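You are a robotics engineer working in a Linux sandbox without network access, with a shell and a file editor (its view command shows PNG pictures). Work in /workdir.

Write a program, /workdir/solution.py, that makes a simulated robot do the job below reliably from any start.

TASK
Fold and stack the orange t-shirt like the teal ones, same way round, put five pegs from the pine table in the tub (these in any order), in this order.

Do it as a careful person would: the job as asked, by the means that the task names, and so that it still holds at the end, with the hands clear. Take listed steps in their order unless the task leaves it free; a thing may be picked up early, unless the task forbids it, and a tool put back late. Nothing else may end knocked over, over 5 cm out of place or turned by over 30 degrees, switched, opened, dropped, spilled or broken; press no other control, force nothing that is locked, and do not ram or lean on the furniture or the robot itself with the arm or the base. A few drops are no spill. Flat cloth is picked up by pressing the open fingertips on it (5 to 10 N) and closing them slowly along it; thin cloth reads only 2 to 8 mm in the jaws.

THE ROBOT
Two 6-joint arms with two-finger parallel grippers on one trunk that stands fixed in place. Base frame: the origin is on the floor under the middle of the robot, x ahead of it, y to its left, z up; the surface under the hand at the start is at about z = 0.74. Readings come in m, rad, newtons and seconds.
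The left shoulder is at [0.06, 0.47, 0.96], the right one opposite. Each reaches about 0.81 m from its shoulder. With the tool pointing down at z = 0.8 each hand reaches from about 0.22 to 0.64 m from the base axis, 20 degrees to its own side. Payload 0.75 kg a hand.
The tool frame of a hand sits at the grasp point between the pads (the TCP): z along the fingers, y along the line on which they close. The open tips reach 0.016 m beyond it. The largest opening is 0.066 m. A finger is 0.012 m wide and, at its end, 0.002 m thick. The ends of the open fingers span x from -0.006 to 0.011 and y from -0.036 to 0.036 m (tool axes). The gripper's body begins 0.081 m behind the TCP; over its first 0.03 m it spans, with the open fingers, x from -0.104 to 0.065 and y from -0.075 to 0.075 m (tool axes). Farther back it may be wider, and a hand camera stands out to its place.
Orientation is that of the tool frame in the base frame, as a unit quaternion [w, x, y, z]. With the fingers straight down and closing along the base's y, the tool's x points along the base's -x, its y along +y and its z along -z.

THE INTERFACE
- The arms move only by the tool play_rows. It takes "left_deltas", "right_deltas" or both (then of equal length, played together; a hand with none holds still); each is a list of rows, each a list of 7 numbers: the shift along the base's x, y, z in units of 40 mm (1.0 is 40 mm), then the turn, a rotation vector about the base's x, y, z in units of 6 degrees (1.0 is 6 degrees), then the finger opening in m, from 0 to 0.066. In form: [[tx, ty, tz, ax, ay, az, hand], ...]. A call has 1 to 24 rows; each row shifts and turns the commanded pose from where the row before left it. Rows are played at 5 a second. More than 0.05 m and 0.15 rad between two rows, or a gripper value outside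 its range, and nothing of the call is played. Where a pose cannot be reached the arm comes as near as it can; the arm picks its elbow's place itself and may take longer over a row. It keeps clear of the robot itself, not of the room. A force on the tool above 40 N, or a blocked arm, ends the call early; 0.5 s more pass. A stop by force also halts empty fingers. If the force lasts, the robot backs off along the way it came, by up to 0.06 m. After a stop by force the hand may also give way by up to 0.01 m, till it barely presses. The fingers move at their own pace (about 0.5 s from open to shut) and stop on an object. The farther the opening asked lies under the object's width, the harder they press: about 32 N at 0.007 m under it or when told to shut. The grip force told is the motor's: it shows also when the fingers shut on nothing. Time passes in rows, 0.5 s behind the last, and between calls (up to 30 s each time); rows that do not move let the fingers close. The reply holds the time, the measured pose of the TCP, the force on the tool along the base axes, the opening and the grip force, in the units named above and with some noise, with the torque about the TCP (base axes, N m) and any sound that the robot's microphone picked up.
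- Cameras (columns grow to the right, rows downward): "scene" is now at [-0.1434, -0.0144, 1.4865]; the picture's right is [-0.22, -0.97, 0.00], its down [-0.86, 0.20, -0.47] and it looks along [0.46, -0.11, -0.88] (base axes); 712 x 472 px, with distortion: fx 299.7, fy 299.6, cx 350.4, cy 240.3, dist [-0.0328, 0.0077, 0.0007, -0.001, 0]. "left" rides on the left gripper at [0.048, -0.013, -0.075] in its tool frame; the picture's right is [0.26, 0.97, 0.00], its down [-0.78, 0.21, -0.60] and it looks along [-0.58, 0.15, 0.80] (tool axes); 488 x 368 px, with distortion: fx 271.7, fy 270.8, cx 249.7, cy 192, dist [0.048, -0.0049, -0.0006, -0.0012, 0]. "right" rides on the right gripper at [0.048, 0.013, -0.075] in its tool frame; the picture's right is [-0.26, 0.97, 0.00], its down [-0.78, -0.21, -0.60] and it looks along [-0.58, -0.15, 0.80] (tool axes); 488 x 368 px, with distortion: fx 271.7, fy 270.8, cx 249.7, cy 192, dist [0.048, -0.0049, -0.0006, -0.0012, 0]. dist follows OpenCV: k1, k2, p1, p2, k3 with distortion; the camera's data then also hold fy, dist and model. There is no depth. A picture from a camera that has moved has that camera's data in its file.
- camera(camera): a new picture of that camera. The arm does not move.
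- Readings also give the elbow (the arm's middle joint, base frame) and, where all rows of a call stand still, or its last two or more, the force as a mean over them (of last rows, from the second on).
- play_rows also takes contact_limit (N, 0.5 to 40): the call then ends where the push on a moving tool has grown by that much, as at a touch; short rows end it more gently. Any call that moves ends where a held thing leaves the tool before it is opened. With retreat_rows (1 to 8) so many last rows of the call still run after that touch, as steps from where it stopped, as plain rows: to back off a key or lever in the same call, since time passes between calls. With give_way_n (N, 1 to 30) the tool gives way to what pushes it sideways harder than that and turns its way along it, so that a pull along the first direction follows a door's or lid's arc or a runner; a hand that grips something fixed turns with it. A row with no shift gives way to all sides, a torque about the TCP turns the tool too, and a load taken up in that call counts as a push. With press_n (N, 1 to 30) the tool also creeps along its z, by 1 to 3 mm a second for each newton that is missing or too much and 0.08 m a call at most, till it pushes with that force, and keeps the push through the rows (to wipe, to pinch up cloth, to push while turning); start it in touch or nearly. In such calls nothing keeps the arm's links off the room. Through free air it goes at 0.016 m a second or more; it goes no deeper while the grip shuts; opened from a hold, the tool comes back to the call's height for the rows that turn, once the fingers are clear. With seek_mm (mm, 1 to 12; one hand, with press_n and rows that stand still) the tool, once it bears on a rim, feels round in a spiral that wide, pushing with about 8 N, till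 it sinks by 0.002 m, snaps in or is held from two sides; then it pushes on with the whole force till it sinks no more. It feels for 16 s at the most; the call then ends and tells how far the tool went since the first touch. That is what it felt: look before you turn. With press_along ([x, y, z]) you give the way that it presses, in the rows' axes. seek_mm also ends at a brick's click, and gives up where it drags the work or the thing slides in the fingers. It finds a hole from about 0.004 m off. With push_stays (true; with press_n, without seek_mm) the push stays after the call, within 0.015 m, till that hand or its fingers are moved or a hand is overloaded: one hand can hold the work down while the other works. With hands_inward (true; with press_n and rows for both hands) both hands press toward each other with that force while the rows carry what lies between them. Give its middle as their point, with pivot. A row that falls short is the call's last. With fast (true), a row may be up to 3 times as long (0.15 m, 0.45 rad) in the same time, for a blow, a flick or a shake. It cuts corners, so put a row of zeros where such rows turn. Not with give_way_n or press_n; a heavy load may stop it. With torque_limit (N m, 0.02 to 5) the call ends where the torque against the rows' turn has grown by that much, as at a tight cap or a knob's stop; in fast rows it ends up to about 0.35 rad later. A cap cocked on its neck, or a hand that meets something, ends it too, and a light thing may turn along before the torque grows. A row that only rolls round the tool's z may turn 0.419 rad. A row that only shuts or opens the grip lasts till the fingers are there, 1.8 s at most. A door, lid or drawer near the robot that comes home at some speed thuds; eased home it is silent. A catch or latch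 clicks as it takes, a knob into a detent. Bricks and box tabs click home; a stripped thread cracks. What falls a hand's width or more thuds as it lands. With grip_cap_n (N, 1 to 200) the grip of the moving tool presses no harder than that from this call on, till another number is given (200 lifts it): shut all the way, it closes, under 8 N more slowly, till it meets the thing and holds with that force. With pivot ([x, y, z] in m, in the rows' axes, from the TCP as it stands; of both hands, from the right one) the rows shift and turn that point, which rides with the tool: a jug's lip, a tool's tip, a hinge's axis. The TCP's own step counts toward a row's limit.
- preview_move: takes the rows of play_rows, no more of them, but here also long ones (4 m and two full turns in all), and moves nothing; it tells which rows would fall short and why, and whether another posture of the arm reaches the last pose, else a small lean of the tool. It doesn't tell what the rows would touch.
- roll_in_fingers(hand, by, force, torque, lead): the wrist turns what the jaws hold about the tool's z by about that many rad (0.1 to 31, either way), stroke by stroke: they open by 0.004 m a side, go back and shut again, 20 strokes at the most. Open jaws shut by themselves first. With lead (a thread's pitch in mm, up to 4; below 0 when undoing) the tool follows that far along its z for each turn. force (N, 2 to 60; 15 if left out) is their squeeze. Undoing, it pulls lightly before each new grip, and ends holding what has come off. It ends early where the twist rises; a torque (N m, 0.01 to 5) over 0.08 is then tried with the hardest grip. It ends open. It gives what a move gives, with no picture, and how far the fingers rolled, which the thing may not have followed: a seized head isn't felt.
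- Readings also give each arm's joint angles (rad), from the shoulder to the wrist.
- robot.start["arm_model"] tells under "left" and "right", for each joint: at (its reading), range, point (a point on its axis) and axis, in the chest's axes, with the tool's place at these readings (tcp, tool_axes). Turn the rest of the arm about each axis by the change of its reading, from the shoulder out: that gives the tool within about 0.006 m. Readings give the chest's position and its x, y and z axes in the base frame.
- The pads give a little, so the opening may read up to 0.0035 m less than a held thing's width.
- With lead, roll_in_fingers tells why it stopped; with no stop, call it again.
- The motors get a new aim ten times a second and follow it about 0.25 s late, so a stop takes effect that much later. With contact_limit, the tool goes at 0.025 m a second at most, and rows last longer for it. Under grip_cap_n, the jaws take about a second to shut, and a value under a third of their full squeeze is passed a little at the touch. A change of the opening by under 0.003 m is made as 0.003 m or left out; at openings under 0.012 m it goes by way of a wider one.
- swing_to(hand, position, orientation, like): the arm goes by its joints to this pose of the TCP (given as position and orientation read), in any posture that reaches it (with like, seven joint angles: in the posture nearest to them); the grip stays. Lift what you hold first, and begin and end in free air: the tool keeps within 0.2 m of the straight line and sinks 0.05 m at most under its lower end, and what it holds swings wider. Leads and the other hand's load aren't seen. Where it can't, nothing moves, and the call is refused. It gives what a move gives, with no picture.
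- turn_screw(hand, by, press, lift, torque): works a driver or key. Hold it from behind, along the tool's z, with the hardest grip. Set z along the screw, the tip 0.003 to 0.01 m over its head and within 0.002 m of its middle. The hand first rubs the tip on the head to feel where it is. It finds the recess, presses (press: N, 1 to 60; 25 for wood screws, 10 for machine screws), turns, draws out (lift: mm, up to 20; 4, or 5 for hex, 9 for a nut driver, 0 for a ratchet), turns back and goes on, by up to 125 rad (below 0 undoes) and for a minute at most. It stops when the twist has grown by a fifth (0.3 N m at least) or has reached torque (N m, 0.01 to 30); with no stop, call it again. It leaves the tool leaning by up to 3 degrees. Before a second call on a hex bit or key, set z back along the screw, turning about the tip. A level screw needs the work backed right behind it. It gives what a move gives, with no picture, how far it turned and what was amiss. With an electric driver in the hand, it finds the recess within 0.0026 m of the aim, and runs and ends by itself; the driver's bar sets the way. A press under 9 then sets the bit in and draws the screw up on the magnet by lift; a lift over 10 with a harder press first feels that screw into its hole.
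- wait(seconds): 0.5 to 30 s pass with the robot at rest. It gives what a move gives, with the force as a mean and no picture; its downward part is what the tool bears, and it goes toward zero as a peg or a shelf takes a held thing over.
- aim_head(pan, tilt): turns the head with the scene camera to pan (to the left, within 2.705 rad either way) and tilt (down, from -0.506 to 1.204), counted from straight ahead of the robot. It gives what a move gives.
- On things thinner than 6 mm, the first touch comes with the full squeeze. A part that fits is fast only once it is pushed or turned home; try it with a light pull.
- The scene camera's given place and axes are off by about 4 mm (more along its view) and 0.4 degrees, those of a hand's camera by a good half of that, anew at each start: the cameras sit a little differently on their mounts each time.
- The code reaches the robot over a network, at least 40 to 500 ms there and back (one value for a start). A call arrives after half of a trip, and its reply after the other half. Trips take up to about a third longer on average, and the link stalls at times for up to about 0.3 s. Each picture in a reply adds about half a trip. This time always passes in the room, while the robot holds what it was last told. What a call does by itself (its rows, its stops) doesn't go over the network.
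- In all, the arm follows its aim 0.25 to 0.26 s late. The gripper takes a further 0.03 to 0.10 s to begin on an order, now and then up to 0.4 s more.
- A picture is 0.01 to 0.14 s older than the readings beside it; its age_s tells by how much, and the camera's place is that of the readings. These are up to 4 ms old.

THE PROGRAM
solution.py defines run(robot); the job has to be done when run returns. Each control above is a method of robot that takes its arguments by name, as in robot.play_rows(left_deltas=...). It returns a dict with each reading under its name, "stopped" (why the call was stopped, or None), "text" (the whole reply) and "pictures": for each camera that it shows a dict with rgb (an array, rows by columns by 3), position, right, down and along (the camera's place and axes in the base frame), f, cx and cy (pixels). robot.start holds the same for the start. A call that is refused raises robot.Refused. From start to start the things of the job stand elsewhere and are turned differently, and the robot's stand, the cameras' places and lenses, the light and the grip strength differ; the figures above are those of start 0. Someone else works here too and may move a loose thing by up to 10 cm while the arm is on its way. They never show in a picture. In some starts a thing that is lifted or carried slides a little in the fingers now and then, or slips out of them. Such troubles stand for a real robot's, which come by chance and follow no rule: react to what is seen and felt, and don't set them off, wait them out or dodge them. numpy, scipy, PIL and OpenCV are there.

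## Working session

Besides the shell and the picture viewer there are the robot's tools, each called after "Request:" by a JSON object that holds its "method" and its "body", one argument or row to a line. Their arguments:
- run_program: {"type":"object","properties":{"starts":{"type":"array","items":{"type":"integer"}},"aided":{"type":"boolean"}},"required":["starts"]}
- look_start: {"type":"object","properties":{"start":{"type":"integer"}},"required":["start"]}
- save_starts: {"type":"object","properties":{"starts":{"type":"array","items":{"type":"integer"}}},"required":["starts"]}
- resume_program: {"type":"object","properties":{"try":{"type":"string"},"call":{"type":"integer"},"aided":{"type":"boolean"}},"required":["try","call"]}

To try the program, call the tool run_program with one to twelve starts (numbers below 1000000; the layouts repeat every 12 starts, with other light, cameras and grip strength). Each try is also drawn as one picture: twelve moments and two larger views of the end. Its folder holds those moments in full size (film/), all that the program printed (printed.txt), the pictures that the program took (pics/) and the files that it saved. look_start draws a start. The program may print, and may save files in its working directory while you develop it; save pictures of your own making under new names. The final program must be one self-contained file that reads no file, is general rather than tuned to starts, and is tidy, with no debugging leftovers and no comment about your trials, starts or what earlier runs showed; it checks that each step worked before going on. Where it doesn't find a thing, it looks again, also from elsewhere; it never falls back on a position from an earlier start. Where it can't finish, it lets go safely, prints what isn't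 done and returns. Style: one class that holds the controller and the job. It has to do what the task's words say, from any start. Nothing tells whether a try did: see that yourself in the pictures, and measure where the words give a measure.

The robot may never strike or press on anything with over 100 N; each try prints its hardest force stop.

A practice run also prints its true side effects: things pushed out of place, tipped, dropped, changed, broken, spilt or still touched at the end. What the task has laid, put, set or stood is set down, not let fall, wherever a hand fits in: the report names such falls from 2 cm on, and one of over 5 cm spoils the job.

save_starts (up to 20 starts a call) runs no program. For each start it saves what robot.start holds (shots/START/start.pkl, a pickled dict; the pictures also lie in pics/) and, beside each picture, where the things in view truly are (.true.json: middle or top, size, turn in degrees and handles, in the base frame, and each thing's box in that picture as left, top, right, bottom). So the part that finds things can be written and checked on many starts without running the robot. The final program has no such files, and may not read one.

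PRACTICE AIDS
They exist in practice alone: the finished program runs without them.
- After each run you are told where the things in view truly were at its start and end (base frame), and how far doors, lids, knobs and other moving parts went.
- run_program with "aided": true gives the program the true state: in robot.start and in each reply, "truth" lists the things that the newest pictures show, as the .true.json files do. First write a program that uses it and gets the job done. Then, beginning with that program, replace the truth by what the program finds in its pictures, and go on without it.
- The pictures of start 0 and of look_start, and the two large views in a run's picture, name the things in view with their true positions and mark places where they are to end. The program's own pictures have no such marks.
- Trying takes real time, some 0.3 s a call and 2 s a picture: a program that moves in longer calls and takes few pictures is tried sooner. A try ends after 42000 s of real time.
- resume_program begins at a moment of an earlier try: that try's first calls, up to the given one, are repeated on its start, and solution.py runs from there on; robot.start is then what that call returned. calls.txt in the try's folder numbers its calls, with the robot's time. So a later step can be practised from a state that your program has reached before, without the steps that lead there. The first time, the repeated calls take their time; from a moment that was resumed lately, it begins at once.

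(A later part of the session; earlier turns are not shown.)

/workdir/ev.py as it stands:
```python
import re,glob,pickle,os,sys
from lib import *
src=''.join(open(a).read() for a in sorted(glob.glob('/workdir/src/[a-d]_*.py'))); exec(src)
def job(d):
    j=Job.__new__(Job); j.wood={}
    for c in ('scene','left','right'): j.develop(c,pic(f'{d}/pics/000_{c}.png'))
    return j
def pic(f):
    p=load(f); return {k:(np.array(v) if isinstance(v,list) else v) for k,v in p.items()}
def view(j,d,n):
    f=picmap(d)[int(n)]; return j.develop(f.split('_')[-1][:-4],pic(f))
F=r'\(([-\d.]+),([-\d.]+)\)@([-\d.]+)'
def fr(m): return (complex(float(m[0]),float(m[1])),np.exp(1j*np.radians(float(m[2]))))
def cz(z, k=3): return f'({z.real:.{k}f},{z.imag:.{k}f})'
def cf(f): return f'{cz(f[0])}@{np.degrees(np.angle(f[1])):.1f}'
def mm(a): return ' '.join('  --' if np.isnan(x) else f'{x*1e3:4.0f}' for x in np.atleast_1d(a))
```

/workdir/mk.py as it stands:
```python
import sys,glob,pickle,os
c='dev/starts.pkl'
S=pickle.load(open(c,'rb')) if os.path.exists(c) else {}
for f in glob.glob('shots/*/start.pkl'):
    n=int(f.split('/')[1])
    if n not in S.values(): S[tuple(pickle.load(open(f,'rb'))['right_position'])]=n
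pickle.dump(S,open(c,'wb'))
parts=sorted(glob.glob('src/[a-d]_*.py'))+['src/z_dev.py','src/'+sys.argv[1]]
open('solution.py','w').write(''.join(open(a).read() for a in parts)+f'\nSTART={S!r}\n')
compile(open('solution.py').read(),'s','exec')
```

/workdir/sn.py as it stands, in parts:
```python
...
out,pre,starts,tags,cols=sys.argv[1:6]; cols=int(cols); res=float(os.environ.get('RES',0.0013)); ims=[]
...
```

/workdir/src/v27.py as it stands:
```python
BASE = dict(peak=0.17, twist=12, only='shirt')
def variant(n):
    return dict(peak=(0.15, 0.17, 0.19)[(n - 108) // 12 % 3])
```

Request:
{"method": "save_starts", "body": {
  "starts": [108,109,115,116,120,121,127,128,132,133,139,140]
}}

```text
shots/108: start.pkl, pics/000_scene.true.json, pics/000_right.true.json, pics/000_left.true.json
shots/109: start.pkl, pics/000_scene.true.json, pics/000_right.true.json, pics/000_left.true.json
shots/115: start.pkl, pics/000_scene.true.json, pics/000_right.true.json, pics/000_left.true.json
shots/116: start.pkl, pics/000_scene.true.json, pics/000_right.true.json, pics/000_left.true.json
shots/120: start.pkl, pics/000_scene.true.json, pics/000_right.true.json, pics/000_left.true.json
shots/121: start.pkl, pics/000_scene.true.json, pics/000_right.true.json, pics/000_left.true.json
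shots/127: start.pkl, pics/000_scene.true.json, pics/000_right.true.json, pics/000_left.true.json
shots/128: start.pkl, pics/000_scene.true.json, pics/000_right.true.json, pics/000_left.true.json
shots/132: start.pkl, pics/000_scene.true.json, pics/000_right.true.json, pics/000_left.true.json
shots/133: start.pkl, pics/000_scene.true.json, pics/000_right.true.json, pics/000_left.true.json
shots/139: start.pkl, pics/000_scene.true.json, pics/000_right.true.json, pics/000_left.true.json
shots/140: start.pkl, pics/000_scene.true.json, pics/000_right.true.json, pics/000_left.true.json
```

```bash
cd /workdir && python3 mk.py v27.py && python3 dry.py 108,133,139 2>&1 | tail -20; grep -c . /tmp/log.txt; grep 'stroke\|ends' /tmp/log.txt | head -5
```

```text
the shirt does not lie square on the pile
108 rows 1174 8109724153122903013
the shirt does not lie square on the pile
133 rows 1154 1973256201845499276
the shirt does not lie square on the pile
139 rows 1202 2694448575347054567
218
   NOTE #127 ends 0+0j 0+27j
   NOTE #127 stroke 0+0j 0+27j
   NOTE #134 ends 0+0j 0+27j
   NOTE #134 stroke 0+0j 0+27j
   NOTE #141 ends 0+0j 0+27j
```

Request:
{"method": "run_program", "body": {
  "starts": [108,109,115,116,120,121,127,128,132,133,139,140],
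  "aided": true
}}

```text
start 108: the program ran to its end; ended at 298 s after 155 calls; force stops 0; side effects: none; picture: runs/051_start108/film.png
truly, at the start (base frame, m): orange t-shirt middle [0.441, -0.265, 0.742], its own corners (two of the hem, then the upper outer ends) [[0.228, -0.454, 0.742], [0.193, -0.123, 0.742], [0.529, -0.001, 0.743], [0.582, -0.504, 0.743]], the middle of its top edge [0.643, -0.243, 0.742], 100% lying open; peg middle [0.304, 0.161, 0.748], turned 112.0 degrees; peg tub top [0.739, 0.26, 0.744], turned 75.0 degrees; peg middle [0.327, -0.06, 0.748], turned -169.0 degrees; peg middle [0.59, 0.117, 0.748], turned -60.0 degrees; peg middle [0.236, 0.002, 0.748], turned 89.0 degrees; peg middle [0.469, 0.12, 0.748], turned -23.0 degrees
truly, at the end (base frame, m): orange t-shirt middle [0.35, -0.616, 0.792], its own corners (two of the hem, then the upper outer ends) [[0.436, -0.537, 0.788], [0.428, -0.687, 0.787], [0.405, -0.584, 0.787], [0.396, -0.676, 0.804]], the middle of its top edge [0.461, -0.632, 0.783], 29% lying open; peg middle [0.304, 0.161, 0.748], turned 112.0 degrees; peg tub top [0.739, 0.26, 0.744], turned 75.0 degrees; peg middle [0.327, -0.06, 0.748], turned -169.0 degrees; peg middle [0.59, 0.117, 0.748], turned -60.0 degrees; peg middle [0.236, 0.002, 0.748], turned 89.0 degrees; peg middle [0.469, 0.12, 0.748], turned -23.0 degrees; folded teal t-shirt middle [0.356, -0.614, 0.771], turned -89.0 degrees; folded teal t-shirt middle [0.355, -0.612, 0.75], turned -92.0 degrees
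truly, parts that move: top dark chest of drawers dark drawer slides from 0 (shut) to 313 (open) mm: 0 at the start, 0 to 0 on the way, 0 at the end

start 109: the program ran to its end; ended at 193 s after 122 calls; force stops 0; side effects: none; picture: runs/051_start109/film.png
truly, at the start (base frame, m): orange t-shirt middle [0.441, -0.264, 0.742], its own corners (two of the hem, then the upper outer ends) [[0.228, -0.454, 0.742], [0.193, -0.123, 0.742], [0.529, -0.001, 0.743], [0.582, -0.503, 0.743]], the middle of its top edge [0.643, -0.243, 0.742], 100% lying open; peg middle [0.417, 0.182, 0.748], turned -141.0 degrees; peg tub top [0.699, 0.211, 0.744], turned -175.0 degrees; peg middle [0.51, 0.152, 0.748], turned 153.0 degrees; peg middle [0.346, -0.03, 0.748], turned -105.0 degrees; peg middle [0.472, 0.042, 0.748], turned -131.0 degrees; peg middle [0.368, 0.058, 0.748], turned -47.0 degrees
truly, at the end (base frame, m): orange t-shirt middle [0.36, -0.655, 0.795], its own corners (two of the hem, then the upper outer ends) [[0.452, -0.614, 0.789], [0.441, -0.724, 0.789], [0.412, -0.638, 0.79], [0.395, -0.678, 0.798]], the middle of its top edge [0.463, -0.632, 0.791], 27% lying open; peg middle [0.417, 0.182, 0.748], turned -141.0 degrees; peg tub top [0.699, 0.211, 0.744], turned -175.0 degrees; peg middle [0.51, 0.152, 0.748], turned 153.0 degrees; peg middle [0.346, -0.03, 0.748], turned -105.0 degrees; peg middle [0.472, 0.042, 0.748], turned -131.0 degrees; peg middle [0.368, 0.058, 0.748], turned -47.0 degrees; folded teal t-shirt middle [0.361, -0.651, 0.771], turned -80.0 degrees; folded teal t-shirt middle [0.36, -0.642, 0.75], turned -83.0 degrees

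start 115: the program ran to its end; ended at 197 s after 124 calls; force stops 0; side effects: none; picture: runs/051_start115/film.png
truly, at the start (base frame, m): orange t-shirt middle [0.456, -0.265, 0.742], its own corners (two of the hem, then the upper outer ends) [[0.253, -0.466, 0.742], [0.201, -0.137, 0.742], [0.53, 0.002, 0.743], [0.609, -0.496, 0.743]], the middle of its top edge [0.656, -0.233, 0.742], 100% lying open; peg middle [0.279, -0.047, 0.748], turned 59.0 degrees; peg tub top [0.727, 0.302, 0.744], turned -100.0 degrees; peg middle [0.403, 0.048, 0.748], turned -93.0 degrees; peg middle [0.268, 0.188, 0.748], turned -10.0 degrees; peg middle [0.536, 0.032, 0.748], turned -4.0 degrees; peg middle [0.574, 0.121, 0.748], turned 94.0 degrees; tub middle [0.727, 0.302, 0.762], turned -100.0 degrees
truly, at the end (base frame, m): orange t-shirt middle [0.355, -0.647, 0.794], its own corners (two of the hem, then the upper outer ends) [[0.414, -0.62, 0.79], [0.414, -0.728, 0.787], [0.415, -0.607, 0.794], [0.398, -0.689, 0.792]], the middle of its top edge [0.467, -0.669, 0.783], 27% lying open; peg middle [0.279, -0.047, 0.748], turned 59.0 degrees; peg tub top [0.727, 0.302, 0.744], turned -100.0 degrees; peg middle [0.403, 0.048, 0.748], turned -93.0 degrees; peg middle [0.268, 0.188, 0.748], turned -10.0 degrees; peg middle [0.536, 0.032, 0.748], turned -4.0 degrees; peg middle [0.574, 0.121, 0.748], turned 94.0 degrees; folded teal t-shirt middle [0.368, -0.649, 0.771], turned -97.0 degrees; folded teal t-shirt middle [0.366, -0.651, 0.75], turned -99.0 degrees
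truly, parts that move: top dark chest of drawers dark drawer slides from 0 (shut) to 313 (open) mm: 0 at the start, 0 to 0 on the way, 0 at the end

start 116: the program ran to its end; ended at 196 s after 119 calls; force stops 0; side effects: none; picture: runs/051_start116/film.png
truly, at the start (base frame, m): orange t-shirt middle [0.441, -0.265, 0.742], its own corners (two of the hem, then the upper outer ends) [[0.228, -0.454, 0.742], [0.193, -0.123, 0.742], [0.529, -0.001, 0.743], [0.582, -0.504, 0.743]], the middle of its top edge [0.643, -0.243, 0.742], 100% lying open; peg middle [0.479, 0.058, 0.748], turned 35.0 degrees; peg tub top [0.687, 0.298, 0.744], turned 105.0 degrees; peg middle [0.379, 0.184, 0.748], turned -112.0 degrees; peg middle [0.361, 0.087, 0.748], turned -169.0 degrees; peg middle [0.577, 0.062, 0.748], turned 154.0 degrees; peg middle [0.347, 0.01, 0.748], turned 170.0 degrees; tub middle [0.687, 0.298, 0.762], turned 105.0 degrees
truly, at the end (base frame, m): orange t-shirt middle [0.359, -0.631, 0.795], its own corners (two of the hem, then the upper outer ends) [[0.425, -0.543, 0.787], [0.448, -0.669, 0.788], [0.386, -0.563, 0.796], [0.426, -0.671, 0.802]], the middle of its top edge [0.467, -0.605, 0.783], 27% lying open; peg middle [0.479, 0.058, 0.748], turned 35.0 degrees; peg tub top [0.687, 0.298, 0.744], turned 105.0 degrees; peg middle [0.379, 0.184, 0.748], turned -112.0 degrees; peg middle [0.361, 0.087, 0.748], turned -169.0 degrees; peg middle [0.577, 0.062, 0.748], turned 154.0 degrees; peg middle [0.347, 0.01, 0.748], turned 170.0 degrees; folded teal t-shirt middle [0.36, -0.629, 0.771], turned -72.0 degrees; folded teal t-shirt middle [0.358, -0.623, 0.75], turned -74.0 degrees

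start 120: the program ran to its end; ended at 247 s after 130 calls; force stops 0; side effects: none; picture: runs/051_start120/film.png
truly, at the start (base frame, m): orange t-shirt middle [0.441, -0.265, 0.742], its own corners (two of the hem, then the upper outer ends) [[0.228, -0.454, 0.742], [0.193, -0.123, 0.742], [0.529, -0.001, 0.743], [0.582, -0.504, 0.743]], the middle of its top edge [0.643, -0.243, 0.742], 100% lying open; peg middle [0.304, 0.161, 0.748], turned 112.0 degrees; peg tub top [0.739, 0.26, 0.744], turned 75.0 degrees; peg middle [0.327, -0.06, 0.748], turned -169.0 degrees; peg middle [0.59, 0.117, 0.748], turned -60.0 degrees; peg middle [0.236, 0.002, 0.748], turned 89.0 degrees; peg middle [0.469, 0.12, 0.748], turned -23.0 degrees
truly, at the end (base frame, m): orange t-shirt middle [0.356, -0.613, 0.793], its own corners (two of the hem, then the upper outer ends) [[0.436, -0.537, 0.786], [0.445, -0.684, 0.787], [0.416, -0.58, 0.787], [0.405, -0.64, 0.79]], the middle of its top edge [0.46, -0.626, 0.783], 28% lying open; peg middle [0.304, 0.161, 0.748], turned 112.0 degrees; peg tub top [0.739, 0.26, 0.744], turned 75.0 degrees; peg middle [0.327, -0.06, 0.748], turned -169.0 degrees; peg middle [0.59, 0.117, 0.748], turned -60.0 degrees; peg middle [0.236, 0.002, 0.748], turned 89.0 degrees; peg middle [0.469, 0.12, 0.748], turned -23.0 degrees; folded teal t-shirt middle [0.357, -0.616, 0.771], turned -90.0 degrees; folded teal t-shirt middle [0.355, -0.613, 0.75], turned -93.0 degrees
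truly, parts that move: top dark chest of drawers dark drawer slides from 0 (shut) to 313 (open) mm: 0 at the start, 0 to 0 on the way, 0 at the end

start 121: the program ran to its end; ended at 232 s after 134 calls; force stops 0; side effects: none; picture: runs/051_start121/film.png
truly, at the start (base frame, m): orange t-shirt middle [0.441, -0.265, 0.742], its own corners (two of the hem, then the upper outer ends) [[0.228, -0.454, 0.742], [0.193, -0.123, 0.742], [0.529, -0.001, 0.743], [0.582, -0.504, 0.743]], the middle of its top edge [0.643, -0.243, 0.742], 100% lying open; peg middle [0.417, 0.182, 0.748], turned -141.0 degrees; peg tub top [0.699, 0.21, 0.744], turned -175.0 degrees; peg middle [0.51, 0.151, 0.748], turned 153.0 degrees; peg middle [0.346, -0.03, 0.748], turned -105.0 degrees; peg middle [0.472, 0.042, 0.748], turned -131.0 degrees; peg middle [0.368, 0.057, 0.748], turned -48.0 degrees
truly, at the end (base frame, m): orange t-shirt middle [0.359, -0.66, 0.795], its own corners (two of the hem, then the upper outer ends) [[0.437, -0.597, 0.788], [0.429, -0.741, 0.785], [0.4, -0.602, 0.799], [0.407, -0.699, 0.806]], the middle of its top edge [0.466, -0.644, 0.783], 26% lying open; peg middle [0.417, 0.182, 0.748], turned -141.0 degrees; peg tub top [0.699, 0.21, 0.744], turned -175.0 degrees; peg middle [0.51, 0.151, 0.748], turned 153.0 degrees; peg middle [0.346, -0.03, 0.748], turned -105.0 degrees; peg middle [0.472, 0.042, 0.748], turned -131.0 degrees; peg middle [0.368, 0.057, 0.748], turned -48.0 degrees; folded teal t-shirt middle [0.36, -0.652, 0.771], turned -80.0 degrees; folded teal t-shirt middle [0.36, -0.642, 0.75], turned -83.0 degrees

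start 127: the program ran to its end; ended at 212 s after 128 calls; force stops 0; side effects: none; picture: runs/051_start127/film.png
truly, at the start (base frame, m): orange t-shirt middle [0.456, -0.265, 0.742], its own corners (two of the hem, then the upper outer ends) [[0.253, -0.466, 0.742], [0.201, -0.137, 0.742], [0.53, 0.002, 0.743], [0.609, -0.497, 0.743]], the middle of its top edge [0.656, -0.234, 0.742], 100% lying open; peg middle [0.279, -0.047, 0.748], turned 59.0 degrees; peg tub top [0.727, 0.302, 0.744], turned -100.0 degrees; peg middle [0.403, 0.048, 0.748], turned -93.0 degrees; peg middle [0.268, 0.188, 0.748], turned -10.0 degrees; peg middle [0.536, 0.031, 0.748], turned -4.0 degrees; peg middle [0.574, 0.121, 0.748], turned 94.0 degrees; tub middle [0.727, 0.302, 0.762], turned -100.0 degrees
truly, at the end (base frame, m): orange t-shirt middle [0.364, -0.642, 0.793], its own corners (two of the hem, then the upper outer ends) [[0.467, -0.59, 0.787], [0.434, -0.735, 0.787], [0.412, -0.599, 0.795], [0.41, -0.685, 0.791]], the middle of its top edge [0.468, -0.658, 0.784], 27% lying open; peg middle [0.279, -0.047, 0.748], turned 59.0 degrees; peg tub top [0.727, 0.302, 0.744], turned -100.0 degrees; peg middle [0.403, 0.048, 0.748], turned -93.0 degrees; peg middle [0.268, 0.188, 0.748], turned -10.0 degrees; peg middle [0.536, 0.031, 0.748], turned -4.0 degrees; peg middle [0.574, 0.121, 0.748], turned 94.0 degrees; folded teal t-shirt middle [0.367, -0.649, 0.771], turned -97.0 degrees; folded teal t-shirt middle [0.365, -0.651, 0.75], turned -99.0 degrees
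truly, parts that move: top dark chest of drawers dark drawer slides from 0 (shut) to 313 (open) mm: 0 at the start, 0 to 0 on the way, 0 at the end

start 128: the program ran to its end; ended at 244 s after 154 calls; force stops 0; side effects: none; picture: runs/051_start128/film.png
truly, at the start (base frame, m): orange t-shirt middle [0.441, -0.265, 0.742], its own corners (two of the hem, then the upper outer ends) [[0.228, -0.454, 0.742], [0.193, -0.123, 0.742], [0.529, -0.001, 0.743], [0.582, -0.504, 0.743]], the middle of its top edge [0.643, -0.243, 0.742], 100% lying open; peg middle [0.479, 0.058, 0.748], turned 35.0 degrees; peg tub top [0.687, 0.298, 0.744], turned 105.0 degrees; peg middle [0.379, 0.184, 0.748], turned -112.0 degrees; peg middle [0.361, 0.087, 0.748], turned -169.0 degrees; peg middle [0.577, 0.062, 0.748], turned 154.0 degrees; peg middle [0.347, 0.01, 0.748], turned 170.0 degrees; tub middle [0.687, 0.298, 0.762], turned 105.0 degrees
truly, at the end (base frame, m): orange t-shirt middle [0.357, -0.632, 0.793], its own corners (two of the hem, then the upper outer ends) [[0.452, -0.558, 0.788], [0.471, -0.697, 0.773], [0.369, -0.561, 0.796], [0.402, -0.654, 0.792]], the middle of its top edge [0.447, -0.597, 0.8], 27% lying open; peg middle [0.479, 0.058, 0.748], turned 35.0 degrees; peg tub top [0.687, 0.298, 0.744], turned 105.0 degrees; peg middle [0.379, 0.184, 0.748], turned -112.0 degrees; peg middle [0.361, 0.087, 0.748], turned -169.0 degrees; peg middle [0.577, 0.062, 0.748], turned 154.0 degrees; peg middle [0.347, 0.01, 0.748], turned 170.0 degrees; folded teal t-shirt middle [0.359, -0.628, 0.771], turned -70.0 degrees; folded teal t-shirt middle [0.358, -0.623, 0.75], turned -74.0 degrees
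truly, parts that move: top dark chest of drawers dark drawer slides from 0 (shut) to 313 (open) mm: 0 at the start, 0 to 0 on the way, 0 at the end

start 132: the program ran to its end; ended at 174 s after 105 calls; force stops 0; side effects: none; picture: runs/051_start132/film.png
truly, at the start (base frame, m): orange t-shirt middle [0.441, -0.265, 0.742], its own corners (two of the hem, then the upper outer ends) [[0.228, -0.454, 0.742], [0.193, -0.123, 0.742], [0.529, -0.001, 0.743], [0.582, -0.504, 0.743]], the middle of its top edge [0.643, -0.243, 0.742], 100% lying open; peg middle [0.304, 0.161, 0.748], turned 112.0 degrees; peg tub top [0.739, 0.26, 0.744], turned 75.0 degrees; peg middle [0.327, -0.06, 0.748], turned -169.0 degrees; peg middle [0.59, 0.117, 0.748], turned -60.0 degrees; peg middle [0.236, 0.002, 0.748], turned 89.0 degrees; peg middle [0.469, 0.12, 0.748], turned -23.0 degrees
truly, at the end (base frame, m): orange t-shirt middle [0.344, -0.595, 0.801], its own corners (two of the hem, then the upper outer ends) [[0.404, -0.596, 0.791], [0.428, -0.701, 0.793], [0.418, -0.584, 0.787], [0.395, -0.572, 0.821]], the middle of its top edge [0.448, -0.58, 0.783], 24% lying open; peg middle [0.304, 0.161, 0.748], turned 112.0 degrees; peg tub top [0.739, 0.26, 0.744], turned 75.0 degrees; peg middle [0.327, -0.06, 0.748], turned -169.0 degrees; peg middle [0.59, 0.117, 0.748], turned -60.0 degrees; peg middle [0.236, 0.002, 0.748], turned 89.0 degrees; peg middle [0.469, 0.12, 0.748], turned -23.0 degrees; folded teal t-shirt middle [0.356, -0.615, 0.771], turned -90.0 degrees; folded teal t-shirt middle [0.355, -0.613, 0.75], turned -93.0 degrees
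the collar does not show on top of the pile

start 133: the program ran to its end; ended at 194 s after 126 calls; force stops 0; side effects: none; picture: runs/051_start133/film.png
truly, at the start (base frame, m): orange t-shirt middle [0.441, -0.264, 0.742], its own corners (two of the hem, then the upper outer ends) [[0.228, -0.454, 0.742], [0.193, -0.123, 0.742], [0.529, -0.001, 0.743], [0.582, -0.503, 0.743]], the middle of its top edge [0.643, -0.243, 0.742], 100% lying open; peg middle [0.417, 0.182, 0.748], turned -141.0 degrees; peg tub top [0.699, 0.211, 0.744], turned -175.0 degrees; peg middle [0.51, 0.152, 0.748], turned 153.0 degrees; peg middle [0.346, -0.03, 0.748], turned -105.0 degrees; peg middle [0.472, 0.042, 0.748], turned -131.0 degrees; peg middle [0.368, 0.058, 0.748], turned -47.0 degrees
truly, at the end (base frame, m): orange t-shirt middle [0.365, -0.657, 0.798], its own corners (two of the hem, then the upper outer ends) [[0.458, -0.669, 0.793], [0.455, -0.719, 0.781], [0.427, -0.621, 0.794], [0.412, -0.673, 0.818]], the middle of its top edge [0.44, -0.653, 0.799], 23% lying open; peg middle [0.417, 0.182, 0.748], turned -141.0 degrees; peg tub top [0.699, 0.211, 0.744], turned -175.0 degrees; peg middle [0.51, 0.152, 0.748], turned 153.0 degrees; peg middle [0.346, -0.03, 0.748], turned -105.0 degrees; peg middle [0.472, 0.042, 0.748], turned -131.0 degrees; peg middle [0.368, 0.058, 0.748], turned -47.0 degrees; folded teal t-shirt middle [0.347, -0.652, 0.771], turned -82.0 degrees; folded teal t-shirt middle [0.359, -0.642, 0.75], turned -83.0 degrees
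the collar does not show on top of the pile

start 139: the program ran to its end; ended at 176 s after 110 calls; force stops 0; side effects: none; picture: runs/051_start139/film.png
truly, at the start (base frame, m): orange t-shirt middle [0.456, -0.265, 0.742], its own corners (two of the hem, then the upper outer ends) [[0.253, -0.466, 0.742], [0.201, -0.137, 0.742], [0.53, 0.002, 0.743], [0.609, -0.497, 0.743]], the middle of its top edge [0.656, -0.234, 0.742], 100% lying open; peg middle [0.279, -0.047, 0.748], turned 59.0 degrees; peg tub top [0.727, 0.302, 0.744], turned -100.0 degrees; peg middle [0.403, 0.048, 0.748], turned -93.0 degrees; peg middle [0.268, 0.188, 0.748], turned -10.0 degrees; peg middle [0.536, 0.031, 0.748], turned -4.0 degrees; peg middle [0.574, 0.121, 0.748], turned 94.0 degrees; tub middle [0.727, 0.302, 0.762], turned -100.0 degrees
truly, at the end (base frame, m): orange t-shirt middle [0.371, -0.647, 0.8], its own corners (two of the hem, then the upper outer ends) [[0.473, -0.613, 0.791], [0.443, -0.753, 0.792], [0.421, -0.653, 0.788], [0.422, -0.667, 0.815]], the middle of its top edge [0.456, -0.683, 0.793], 24% lying open; peg middle [0.279, -0.047, 0.748], turned 59.0 degrees; peg tub top [0.727, 0.302, 0.744], turned -100.0 degrees; peg middle [0.403, 0.048, 0.748], turned -93.0 degrees; peg middle [0.268, 0.188, 0.748], turned -10.0 degrees; peg middle [0.536, 0.031, 0.748], turned -4.0 degrees; peg middle [0.574, 0.121, 0.748], turned 94.0 degrees; folded teal t-shirt middle [0.366, -0.648, 0.771], turned -96.0 degrees; folded teal t-shirt middle [0.365, -0.651, 0.75], turned -99.0 degrees
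truly, parts that move: top dark chest of drawers dark drawer slides from 0 (shut) to 313 (open) mm: 0 at the start, 0 to 0 on the way, 0 at the end
the collar does not show on top of the pile

start 140: the program ran to its end; ended at 211 s after 129 calls; force stops 0; side effects: none; picture: runs/051_start140/film.png
truly, at the start (base frame, m): orange t-shirt middle [0.441, -0.265, 0.742], its own corners (two of the hem, then the upper outer ends) [[0.228, -0.454, 0.742], [0.193, -0.123, 0.742], [0.529, -0.001, 0.743], [0.582, -0.504, 0.743]], the middle of its top edge [0.643, -0.243, 0.742], 100% lying open; peg middle [0.479, 0.058, 0.748], turned 35.0 degrees; peg tub top [0.687, 0.298, 0.744], turned 105.0 degrees; peg middle [0.379, 0.184, 0.748], turned -112.0 degrees; peg middle [0.361, 0.087, 0.748], turned -169.0 degrees; peg middle [0.577, 0.062, 0.748], turned 154.0 degrees; peg middle [0.347, 0.01, 0.748], turned 170.0 degrees
truly, at the end (base frame, m): orange t-shirt middle [0.359, -0.632, 0.794], its own corners (two of the hem, then the upper outer ends) [[0.409, -0.534, 0.788], [0.478, -0.691, 0.792], [0.391, -0.575, 0.796], [0.42, -0.669, 0.793]], the middle of its top edge [0.46, -0.609, 0.783], 27% lying open; peg middle [0.479, 0.058, 0.748], turned 35.0 degrees; peg tub top [0.687, 0.298, 0.744], turned 105.0 degrees; peg middle [0.379, 0.184, 0.748], turned -112.0 degrees; peg middle [0.361, 0.087, 0.748], turned -169.0 degrees; peg middle [0.577, 0.062, 0.748], turned 154.0 degrees; peg middle [0.347, 0.01, 0.748], turned 170.0 degrees; folded teal t-shirt middle [0.36, -0.629, 0.771], turned -72.0 degrees; folded teal t-shirt middle [0.358, -0.623, 0.75], turned -74.0 degrees
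truly, parts that move: top dark chest of drawers dark drawer slides from 0 (shut) to 313 (open) mm: 0 at the start, 0 to 0 on the way, 0 at the end
```

```bash
cd /workdir && cat > tws.sh <<'E'
for k in 0 1 3; do python3 tw.py $k $1; cp /tmp/a.png /tmp/k$k.png; done
RES=0.00238 python3 sn.py /tmp/k4.png $1 all end 12; RES=0.00238 python3 sn.py /tmp/k5.png $1 all packet 12
python3 -c "
import cv2,numpy as np
I=[cv2.imread(f'/tmp/k{k}.png') for k in (5,0,1,3,4)]
cv2.imwrite('/tmp/a.png',np.vstack([cv2.resize(i,(1536,i.shape[0])) for i in I]))"
E
sh tws.sh 051; python3 q.py 051; python3 sk.py 051; grep -H 'NOTE.*ends' runs/051*/log.txt | sed 's/runs.051_start//;s/.log.txt: *NOTE//' | awk '{a[$1]=a[$1]" ["$4" "$5"]"} END{for(k in a)print k,a[k]}' | sort
```

```text
051 108  231  212   84  -10 |    2    7   16    6 |    6    9    1   23 |  -20    7   33    1 peak: 0.15
051 109  228  195   90   -2 |   -5    6    4    3 |    2    8    4    5 |    1    7   31    7 peak: 0.15
051 115  231  190   87   -6 |    5    1    9   -5 |    5   10    6    7 |   -8    3   32    1 peak: 0.15
051 116  227  189   89   -1 |   -5    4    5   -5 |    4    7    6    6 |  -11   12   31    1 peak: 0.15
051 120  220  206   85   -7 |   -7    4   12    6 |    4    8    6   18 |  -11    5   40    1 peak: 0.17
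051 121  220  193   89   -2 |  -10    3   15   -6 |    6    6    9    3 |  -11    9   39    1 peak: 0.17
051 127  221  201   86   -8 |   -2    3    8    6 |    6    9    2   13 |    3    5   32    2 peak: 0.17
051 128  220  204   81  -13 |   -9    8   22   -3 |    3    9    7   17 |   -1   -4   36   -9 peak: 0.17
051 132  241  197   75  -16 |   16    1    5    8 |   23    3    8   16 |   35   -6   58    1 peak: 0.19
051 133  228  179   83    0 |  -23   22    3  -13 |   10   14    1    0 |  -14   -7   61   -1 peak: 0.19
051 139  223  193   82   -2 |  -10    3   13   -4 |    9    5   18    5 |  -26   -4   52    6 peak: 0.19
051 140  225  205   83   -4 |   -5    3   16   -0 |    6    9   11   14 |  -11    4   38    1 peak: 0.19
        226  196   84   -5 |   -5    3   10   -1 |    6    8    6   10 |  -11    4   37    1
          6    9    4    5 |    9    5    6    6 |    5    3    4    7 |   15    6   10    4
          L    W fill  rot | over: near far r l  | stick near far r l  | neck v,u top low
051 108 at  351,   3 cmd   -5,  21 hand   -1,  16 | neck   11, -37 by    1,  12 | mid    0,   4 | hem   -1,   3    0,   0 [0,3,18]
051 108 at  352,  11 cmd   -4,  13 hand   -1,   7 | neck   12, -25 by    0,   4 | mid    0,   2 | hem    0,   2    1,   0 [-3,2,21]
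051 115 at  366,   1 cmd    8,  13 hand    9,   8 | neck    0, -14 by    5,   5 | mid    5,   2 | hem    1,   4    1,   1 [0,2,18]
051 121 at  364,  13 cmd   -7, -18 hand    1, -15 | neck   16,  13 by    5, -24 | mid    3, -13 | hem    8, -14   -4, -20 [0,-2,22]
051 127 at  347, -22 cmd   -5,  36 hand   -1,  30 | neck    9, -36 by    2,  42 | mid   -1,  20 | hem  -10,  41    8,  19 [1,-1,19]
051 128 at  345,   7 cmd  -13,  31 hand   -6,  27 | neck   -1, -42 by    1,  38 | mid   -3,  15 | hem   -6,  33    1,  -1 [-1,0,21]
051 128 at  329,  14 cmd  -11,   8 hand   -5,   4 | neck    0,  -4 by   -3,   3 | mid   -1,   2 | hem    0,   0    0,   0 [0,1,22]
051 133 at  349,  32 cmd  -32, -16 hand  -26, -18 | neck  -10, -13 by   -3,  -3 | mid   -5,  -5 | hem    0,   0   -5,  -3 [-4,1,31]
108  [2-2j 2-15j] [1+1j 1-9j] [2+2j 2-7j] [1+2j 1-7j] [1+2j 1-6j] [1+2j 1-5j] [2+2j 2-3j]
109  [5+3j 5+3j] [5+3j 5+6j]
115  [-7+2j -7-9j] [-2+3j -2-6j] [-2+2j -2-7j]
116  [3-2j 3-6j] [3+0j 3-4j]
120  [4+1j 4-7j] [4+2j 4-4j] [4+1j 4-2j]
121  [4+0j 4+17j] [4-4j 4-3j] [4-4j 4-3j]
127  [4-3j 4-29j] [3+4j 3+1j] [2+4j 2+1j]
128  [10-6j 10-25j] [8+1j 8-4j] [7+1j 7-2j] [7+0j 7-4j] [6-0j 6+0j] [6-0j 6+1j] [6-0j 6+1j]
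133  [29+0j 29+19j]
140  [0+4j 0-8j] [3+1j 3-7j] [3+1j 3-5j]
```

View /tmp/a.png

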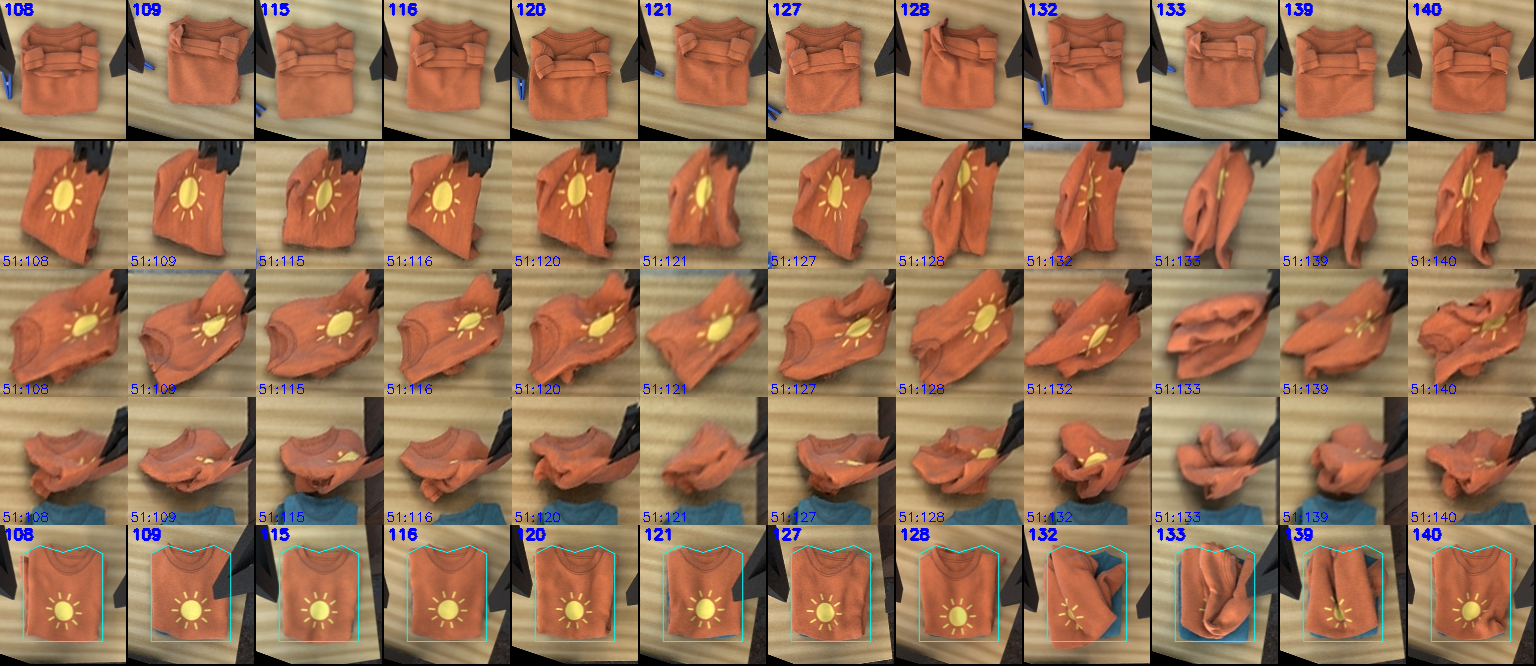

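```bash
cd /workdir && cat > hc.py <<'E'
# hc.py prefixes : hem corners (inner, outer) relative to the hand-neck line: (distance before neck, lateral; + = inner side of the turn)
import re,glob,sys,numpy as np
P3=lambda l:[np.array(eval(x)) for x in re.findall(r'\([-\d.]+,[-\d.]+,[-\d.]+\)',l)]
c=lambda p:complex(p[0],p[1]); s=lambda z:f'{z.real*1e3:3.0f},{z.imag*1e3:4.0f}'
for p in sys.argv[1:]:
  A=[]
  for d in sorted(glob.glob(f'runs/{p}_start*'),key=lambda s:int(s.split('start')[1])):
    L=open(d+'/log.txt').read().split('\n'); out=[]; done=0
    for i,l in enumerate(L):
        if 'SHIRT packet' in l: q=[c(x) for x in P3(l)]; out.append([-(z-q[4]) for z in q[:2]])
        if 'SHIRT carry' in l and len(out)<5:
            q=[c(x) for x in P3(l)]; h=c(P3(L[i+1])[1]); u=(h-q[4])/abs(h-q[4]); out.append([np.conj((z-q[4])/u) for z in q[:2]])
        if 'SHIRT pat' in l and not done:
            done=1; q=[c(x) for x in P3(l)]; u=(0.223-q[4])/abs(0.223-q[4]); out.append([np.conj((z-q[4])/u) for z in q[:2]]+[q[4]-.435])
    if len(out)==6: A.append(sum(out,[])); print(p,d.split('start')[1].rjust(3),' | '.join(' '.join(map(s,o)) for o in out))
  A=np.array(A); print('median ',' '.join(s(z)+(' |' if k%2 else '') for k,z in enumerate(np.median(A.real,0)+1j*np.median(A.imag,0))))
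E
python3 hc.py 031 042 051; RES=0.0007 python3 sn.py /tmp/a.png 051 108,109,116,120 packet,end 4
```

```text
numpy/_core/fromnumeric.py:3860: RuntimeWarning: Mean of empty slice.
  return _methods._mean(a, axis=axis, dtype=dtype,
numpy/_core/_methods.py:144: RuntimeWarning: invalid value encountered in scalar divide
  ret = ret.dtype.type(ret / rcount)
Traceback (most recent call last):
  File "/workdir/hc.py", line 16, in <module>
    A=np.array(A); print('median ',' '.join(s(z)+(' |' if k%2 else '') for k,z in enumerate(np.median(A.real,0)+1j*np.median(A.imag,0))))
                                                                                  ~~~~~~~~~^^^^^^^^^^^^^^^^^^^^^^^^^^^^^^^^^^^^^^^^^^^^
TypeError: 'numpy.complex128' object is not iterable
```

View /tmp/a.png

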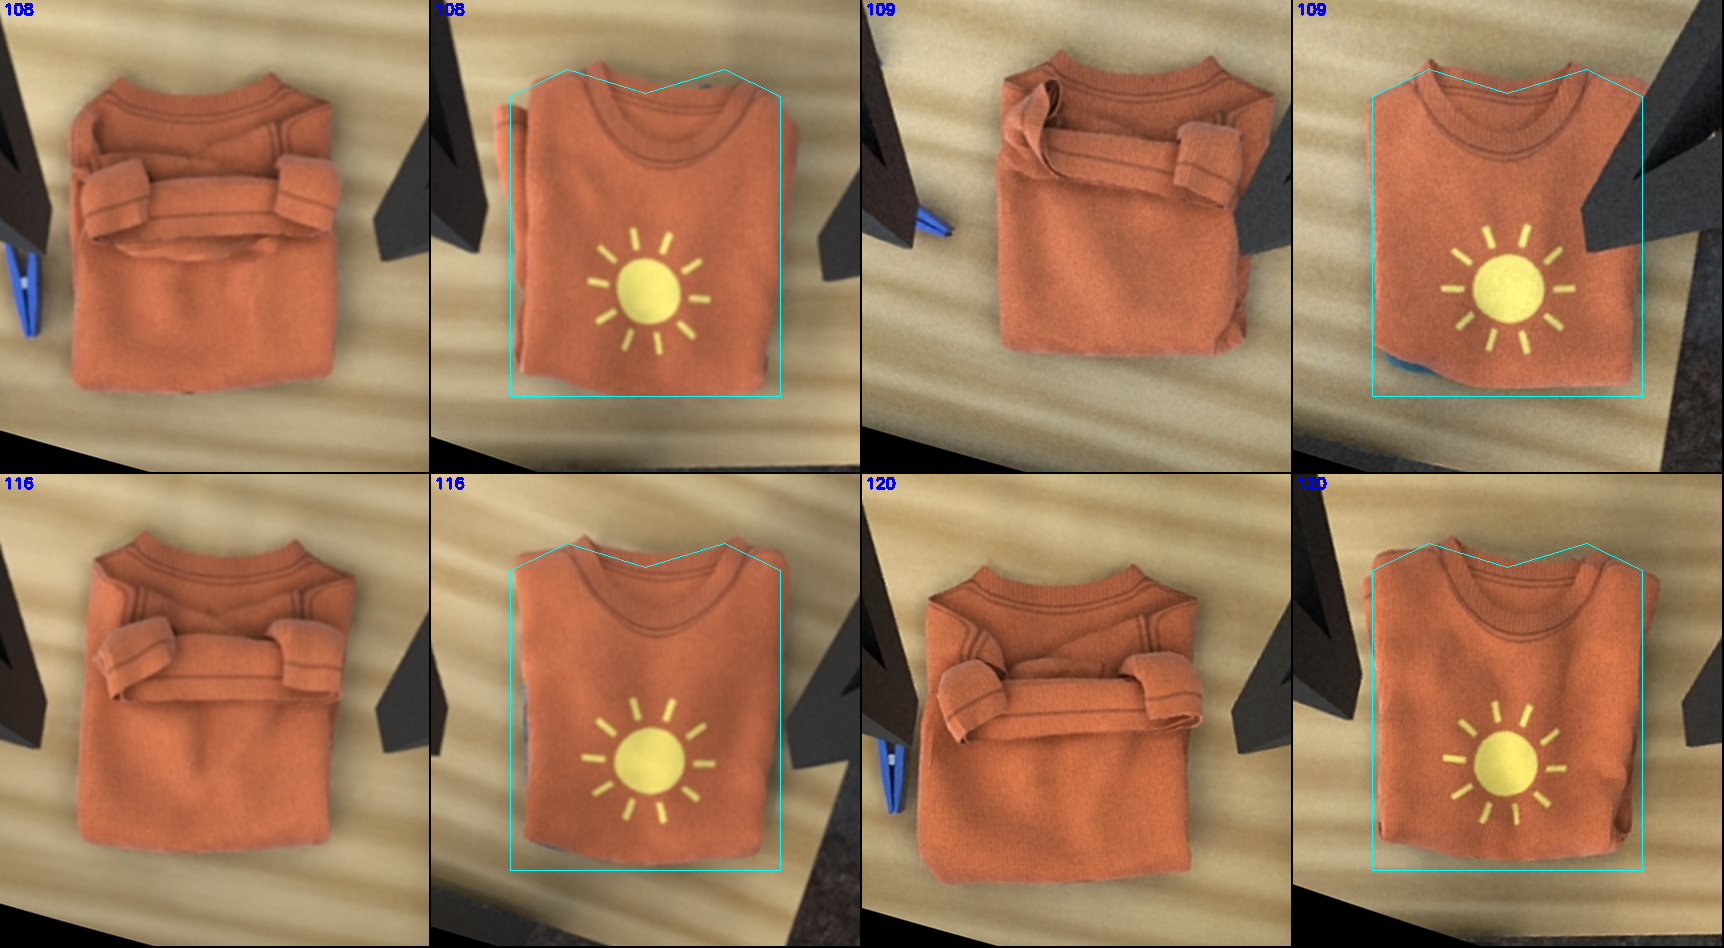

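```bash
cd /workdir && python3 hc.py 042 051; cat hem.py | head -40; RES=0.0019 python3 sn.py /tmp/k1.png 042 all packet 12;  RES=0.0019 python3 sn.py /tmp/k2.png 042 all end 12; RES=0.0019 python3 sn.py /tmp/k3.png 031 all packet 12;  RES=0.0019 python3 sn.py /tmp/k4.png 031 all end 12; python3 -c "
import cv2,numpy as np
cv2.imwrite('/tmp/a.png',np.vstack([cv2.imread(f'/tmp/k{k}.png') for k in (1,2,3,4)]))"; python3 q.py 042; grep -n "hv\|'hs'" dev/v23/b_shirt.py dev/v21/b_shirt.py
```

```text
042  96  75,  62  92, -51 |  50,  81  31, -51 |  66,  77  51, -53 |  62,  80  55, -51 |  63,  79  54, -52 |  44,  78  29, -56  24,  20
042  97  73,  45  10, -27 |   8,  41  17, -23 |  30,  36  14, -27 |  31,  39  16, -25 |  35,  38  17, -25 |  -1,  55  -1, -33  -8,   6
042  98  97,  39  50, -65 |  66,  30  31, -81 |  88,  23  63, -90 |  90,  23  63, -90 |  91,  23  64, -89 |  10,  66  53, -93  -6,  26
042  99  84,  63  40, -51 |  49,  81  15, -41 |  92,  83  55, -45 |  98,  75  54, -50 |  95,  75  54, -49 |  26,  27  44, -52  16,  16
042 100  92,  69  92, -56 |  12,  67  23, -52 |  41,  63   8, -55 |  44,  58  11, -52 |  47,  56  11, -53 |  16,  89  12, -56  -2,  -8
042 101  80,  63  94, -58 |  36,  66  -8, -60 | 121,  47  38, -52 | 121,  43  43, -50 | 122,  38  45, -51 |  32,  46   9, -52  10,   3
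042 102  91,  67  79, -46 |  -7,  64  15, -49 |  96,  40  55, -58 |  99,  45  59, -55 |  99,  44  57, -57 |  29,  59  32, -61   3,   0
042 103  91,  63  66, -58 |  20,  68  14, -64 |  45,  71  51, -70 |  42,  74  55, -70 |  43,  76  53, -70 |  13,  71  47, -72   9,  15
042 104  79,  58  90, -43 | -22,  64   8, -53 |  65,  45  44, -52 |  62,  47  46, -51 |  62,  47  45, -52 |  53,  61  32, -46  20, -26
042 105 104,  61  72, -39 | -17,  49  21, -54 |  73,  73  50, -62 |  76,  72  55, -63 |  77,  72  53, -63 |  26,  60  43, -48  23,   0
042 106 107,  58  83, -70 |  30,  46  41, -76 |  51,  37  75, -86 |  50,  37  78, -85 |  50,  39  78, -84 |  15,  59  57, -84   8,   5
042 107  98,  64  94, -49 |  -9,  62  17, -52 | 116,  32  49, -60 | 116,  30  51, -60 | 116,  26  49, -61 |  25,  50  35, -52  14,  -3
median   91,  62  81, -51 |  16,  64  17, -53 |  69,  46  51, -56 |  69,  46  54, -54 |  70,  46  53, -55 |  25,  60  34, -54 |  10,   4
051 108  87,  69  87, -53 |  -7,  68  36, -31 | 138,  49  78, -49 | 138,  49  80, -47 | 140,  43  81, -50 |  39, 101  24, -46  11, -37
051 109  83,  42  39, -72 | -36,  30  80,  19 | 124,   6  44, -82 | 126,   7  49, -81 | 126,   6  51, -82 |   8,  20  26, -88  15, -17
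051 115  94,  63  86, -57 |  32,  55 -11, -66 | 118,  26  57, -69 | 116,  28  61, -68 | 115,  19  60, -67 |  59,  38  35, -64   0, -14
051 116  87,  67  81, -49 | -51, -24  46,  49 | 137,  54  55, -54 | 138,  55  53, -54 | 142,  50  53, -55 |  28,  72  33, -56  19, -18
051 120  84,  73  91, -55 | -63,  10  70,   8 |  80,  78  37, -54 |  80,  80  40, -52 |  86,  77  40, -53 |  28,  93  11, -55  -5,  -5
051 121  86,  53  57, -65 | -62,  -9  64,  36 |  73,  42  20, -76 |  77,  44  30, -73 |  79,  44  33, -74 |  23,  42  45, -92  16,  13
051 127  83,  68  96, -56 | -57, -48   7,  74 | 139,  32  40, -63 | 136,  26  40, -61 | 138,  18  35, -63 |   9,  67  17, -62   9, -36
051 128  63,  68  11, -40 | 108,  33  40, -73 | 149, -26  41, -96 | 149, -27  44, -97 | 151, -32  45,-100 |  -8,  42  -0, -67  -1, -42
051 132  89,  57  93, -59 | -36, -32 -44,  45 |  57, -20  14,-103 |  62, -21  32,-108 |  65, -22  38,-111 |  45, -10  34,-118  14,  30
051 133  79,  47  50, -72 | -53,  31  39,  53 |  49, -56 -12, -58 |  52, -59 -14, -61 |  53, -60 -19, -63 | -14, -21 -12, -67 -10, -13
051 139  89,  70  84, -55 | -54, -32  27,  53 |  73,   4 -43, -64 |  78,   4 -32, -76 |  80,   0 -33, -78 |   0,  72  -3, -71 -10, -21
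051 140  92,  69  94, -59 | -71,  -3  52,  55 | 111,  52  29, -74 | 119,  48  40, -77 | 121,  48  43, -80 |  33,  85   3, -86   7, -16
median   87,  68  85, -56 | -52,   3  40,  41 | 115,  29  39, -67 | 117,  27  40, -70 | 118,  19  41, -71 |  25,  55  21, -67 |   8, -16
from ev import *
P=lambda l:[np.array(eval(x)) for x in re.findall(r'\([-\d.]+,[-\d.]+,[-\d.]+\)',l)]
R=[]
for d in sorted(sum((glob.glob(f'runs/{p}_*') for p in sys.argv[1:]),[]),key=lambda s:(s[:8],int(s.split('start')[1]))):
    L=open(d+'/log.txt').read().split('\n'); g=lambda k:[l for l in L if k in l]
    if not g('CORNERS end') or not g('SHIRT strip'): continue
    C=lambda p:p[0]+1j*p[1]; row=[]
    s=P(g('SHIRT strip')[-1]); row+=[-s[0][1],-s[1][1]]
    for tag,sg in (('packet',-1),('end',1)):
        c=np.array([C(p) for p in P(g('CORNERS '+tag)[-1])]); c=c[np.argsort(c.real)]; f=(c[2:].mean(),unit(c[2:].mean()-c[:2].mean())); o=P(g('SHIRT '+tag)[-1])
        if tag=='end':
            for l in (g('SHIRT carry')[0],g('SHIRT carry')[1],g('SHIRT carry')[3]):
                q=P(l); ff=(C(q[4]),unit(C(q[4])-C(q[5]))); row.append((local(ff,C(q[0]))+local(ff,C(q[1]))).imag/2)
        row+=[sg*local(f,C(o[k])).imag for k in (0,1,4)]
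        if tag=='packet': row+=[o[0][0]-o[4][0],o[1][0]-o[4][0]]
    row+=[o[0][2]-.042,o[1][2]-.042]; R.append(row); print(d[5:8],d.split('start')[1],mm(row[:2]),'|',mm(row[2:7]),'|',mm(row[7:10]),'|',mm(row[10:]),re.sub(r"'only': 'shirt',? ?|'|\{|\}",'',L[0][3:]) if os.environ.get('V') else '')
print('       strip A,B | packet A,B,neck, uA,uB | mid flip,across,late | end A,B,neck,zA,zB'); R=np.array(R); print(mm(np.median(R,0))); print(mm(R.std(0))); print(np.round(np.corrcoef(R.T)[10],1))
042 96  227  192   87   -1 |   -5    4   -2    6 |    4    6    5   13 |   10   15   34    1 
042 97  220  196   90   -1 |    3  -12   -4   11 |    6    3    3    8 |   10   -9   34    8 
042 98  227  212   85    6 |    1    4   11    8 |    4    8   13    7 |   -3    3   35    1 
042 99  228  181   89    0 |   -0   -0  -11    3 |    3    6    3    9 |   11   11   35    1 
042 100  224  202   85   -1 |   -1   -3    6    6 |    4   11    6   15 |   -5   -1   38    2 
042 101  224  195   87   -0 |   -3   -2   -2    8 |    6    8    3    8 |    7    5   34    2 
042 102  230  183   89    4 |   -0   -1   -8    6 |    3    9    3    7 |    7    8   33    1 
042 103  238  213   88   -4 |    4    8   13   12 |    6    9    8    6 |    5   12   30    1 
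042 104  233  194   88   -8 |   -3    7    7    5 |    5   10    3    5 |  -13   10   34    1 
042 105  229  206   88   -2 |   -4    5   12    4 |    6    6    5    9 |   -5   20   31   -3 
042 106  235  203   87   -0 |    2    4    4   11 |    3   10    7    7 |    6    7   32    1 
042 107  230  192   89   -2 |    2    2    5   -1 |    4    7    8    4 |   -2    7   32    1 
        229  196   88   -1 |   -0    3    4    6 |    4    8    5    8 |    6    8   34    1
          5   10    2    3 |    3    5    8    4 |    1    2    3    3 |    7    7    2    2
          L    W fill  rot | over: near far r l  | stick near far r l  | neck v,u top low
dev/v23/b_shirt.py:239:        frame = (frame[0] + drawn + drift * (len(seen) >= 5) + 1j * V['hv'] * frame[1], frame[1])
dev/v23/b_shirt.py:241:        if V['hs']:
dev/v23/b_shirt.py:243:            self.move({hand: [self.aim(hand, flat(self.command[hand][0]) + V['hs'] * frame[1], self.command[hand][0][2] - TABLE, frame[1], 0.013, -0.38j * SIDE[hand] * frame[1])] for hand in HANDS}, 0.02)
dev/v21/b_shirt.py:239:        frame = (frame[0] + drawn + drift * (len(seen) >= 5) + 1j * V['hv'] * frame[1], frame[1])
dev/v21/b_shirt.py:241:        if V['hs']:
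dev/v21/b_shirt.py:243:            self.move({hand: [self.aim(hand, flat(self.command[hand][0]) + V['hs'] * frame[1], self.command[hand][0][2] - TABLE, frame[1], 0.013, -0.38j * SIDE[hand] * frame[1])] for hand in HANDS}, 0.02)
```

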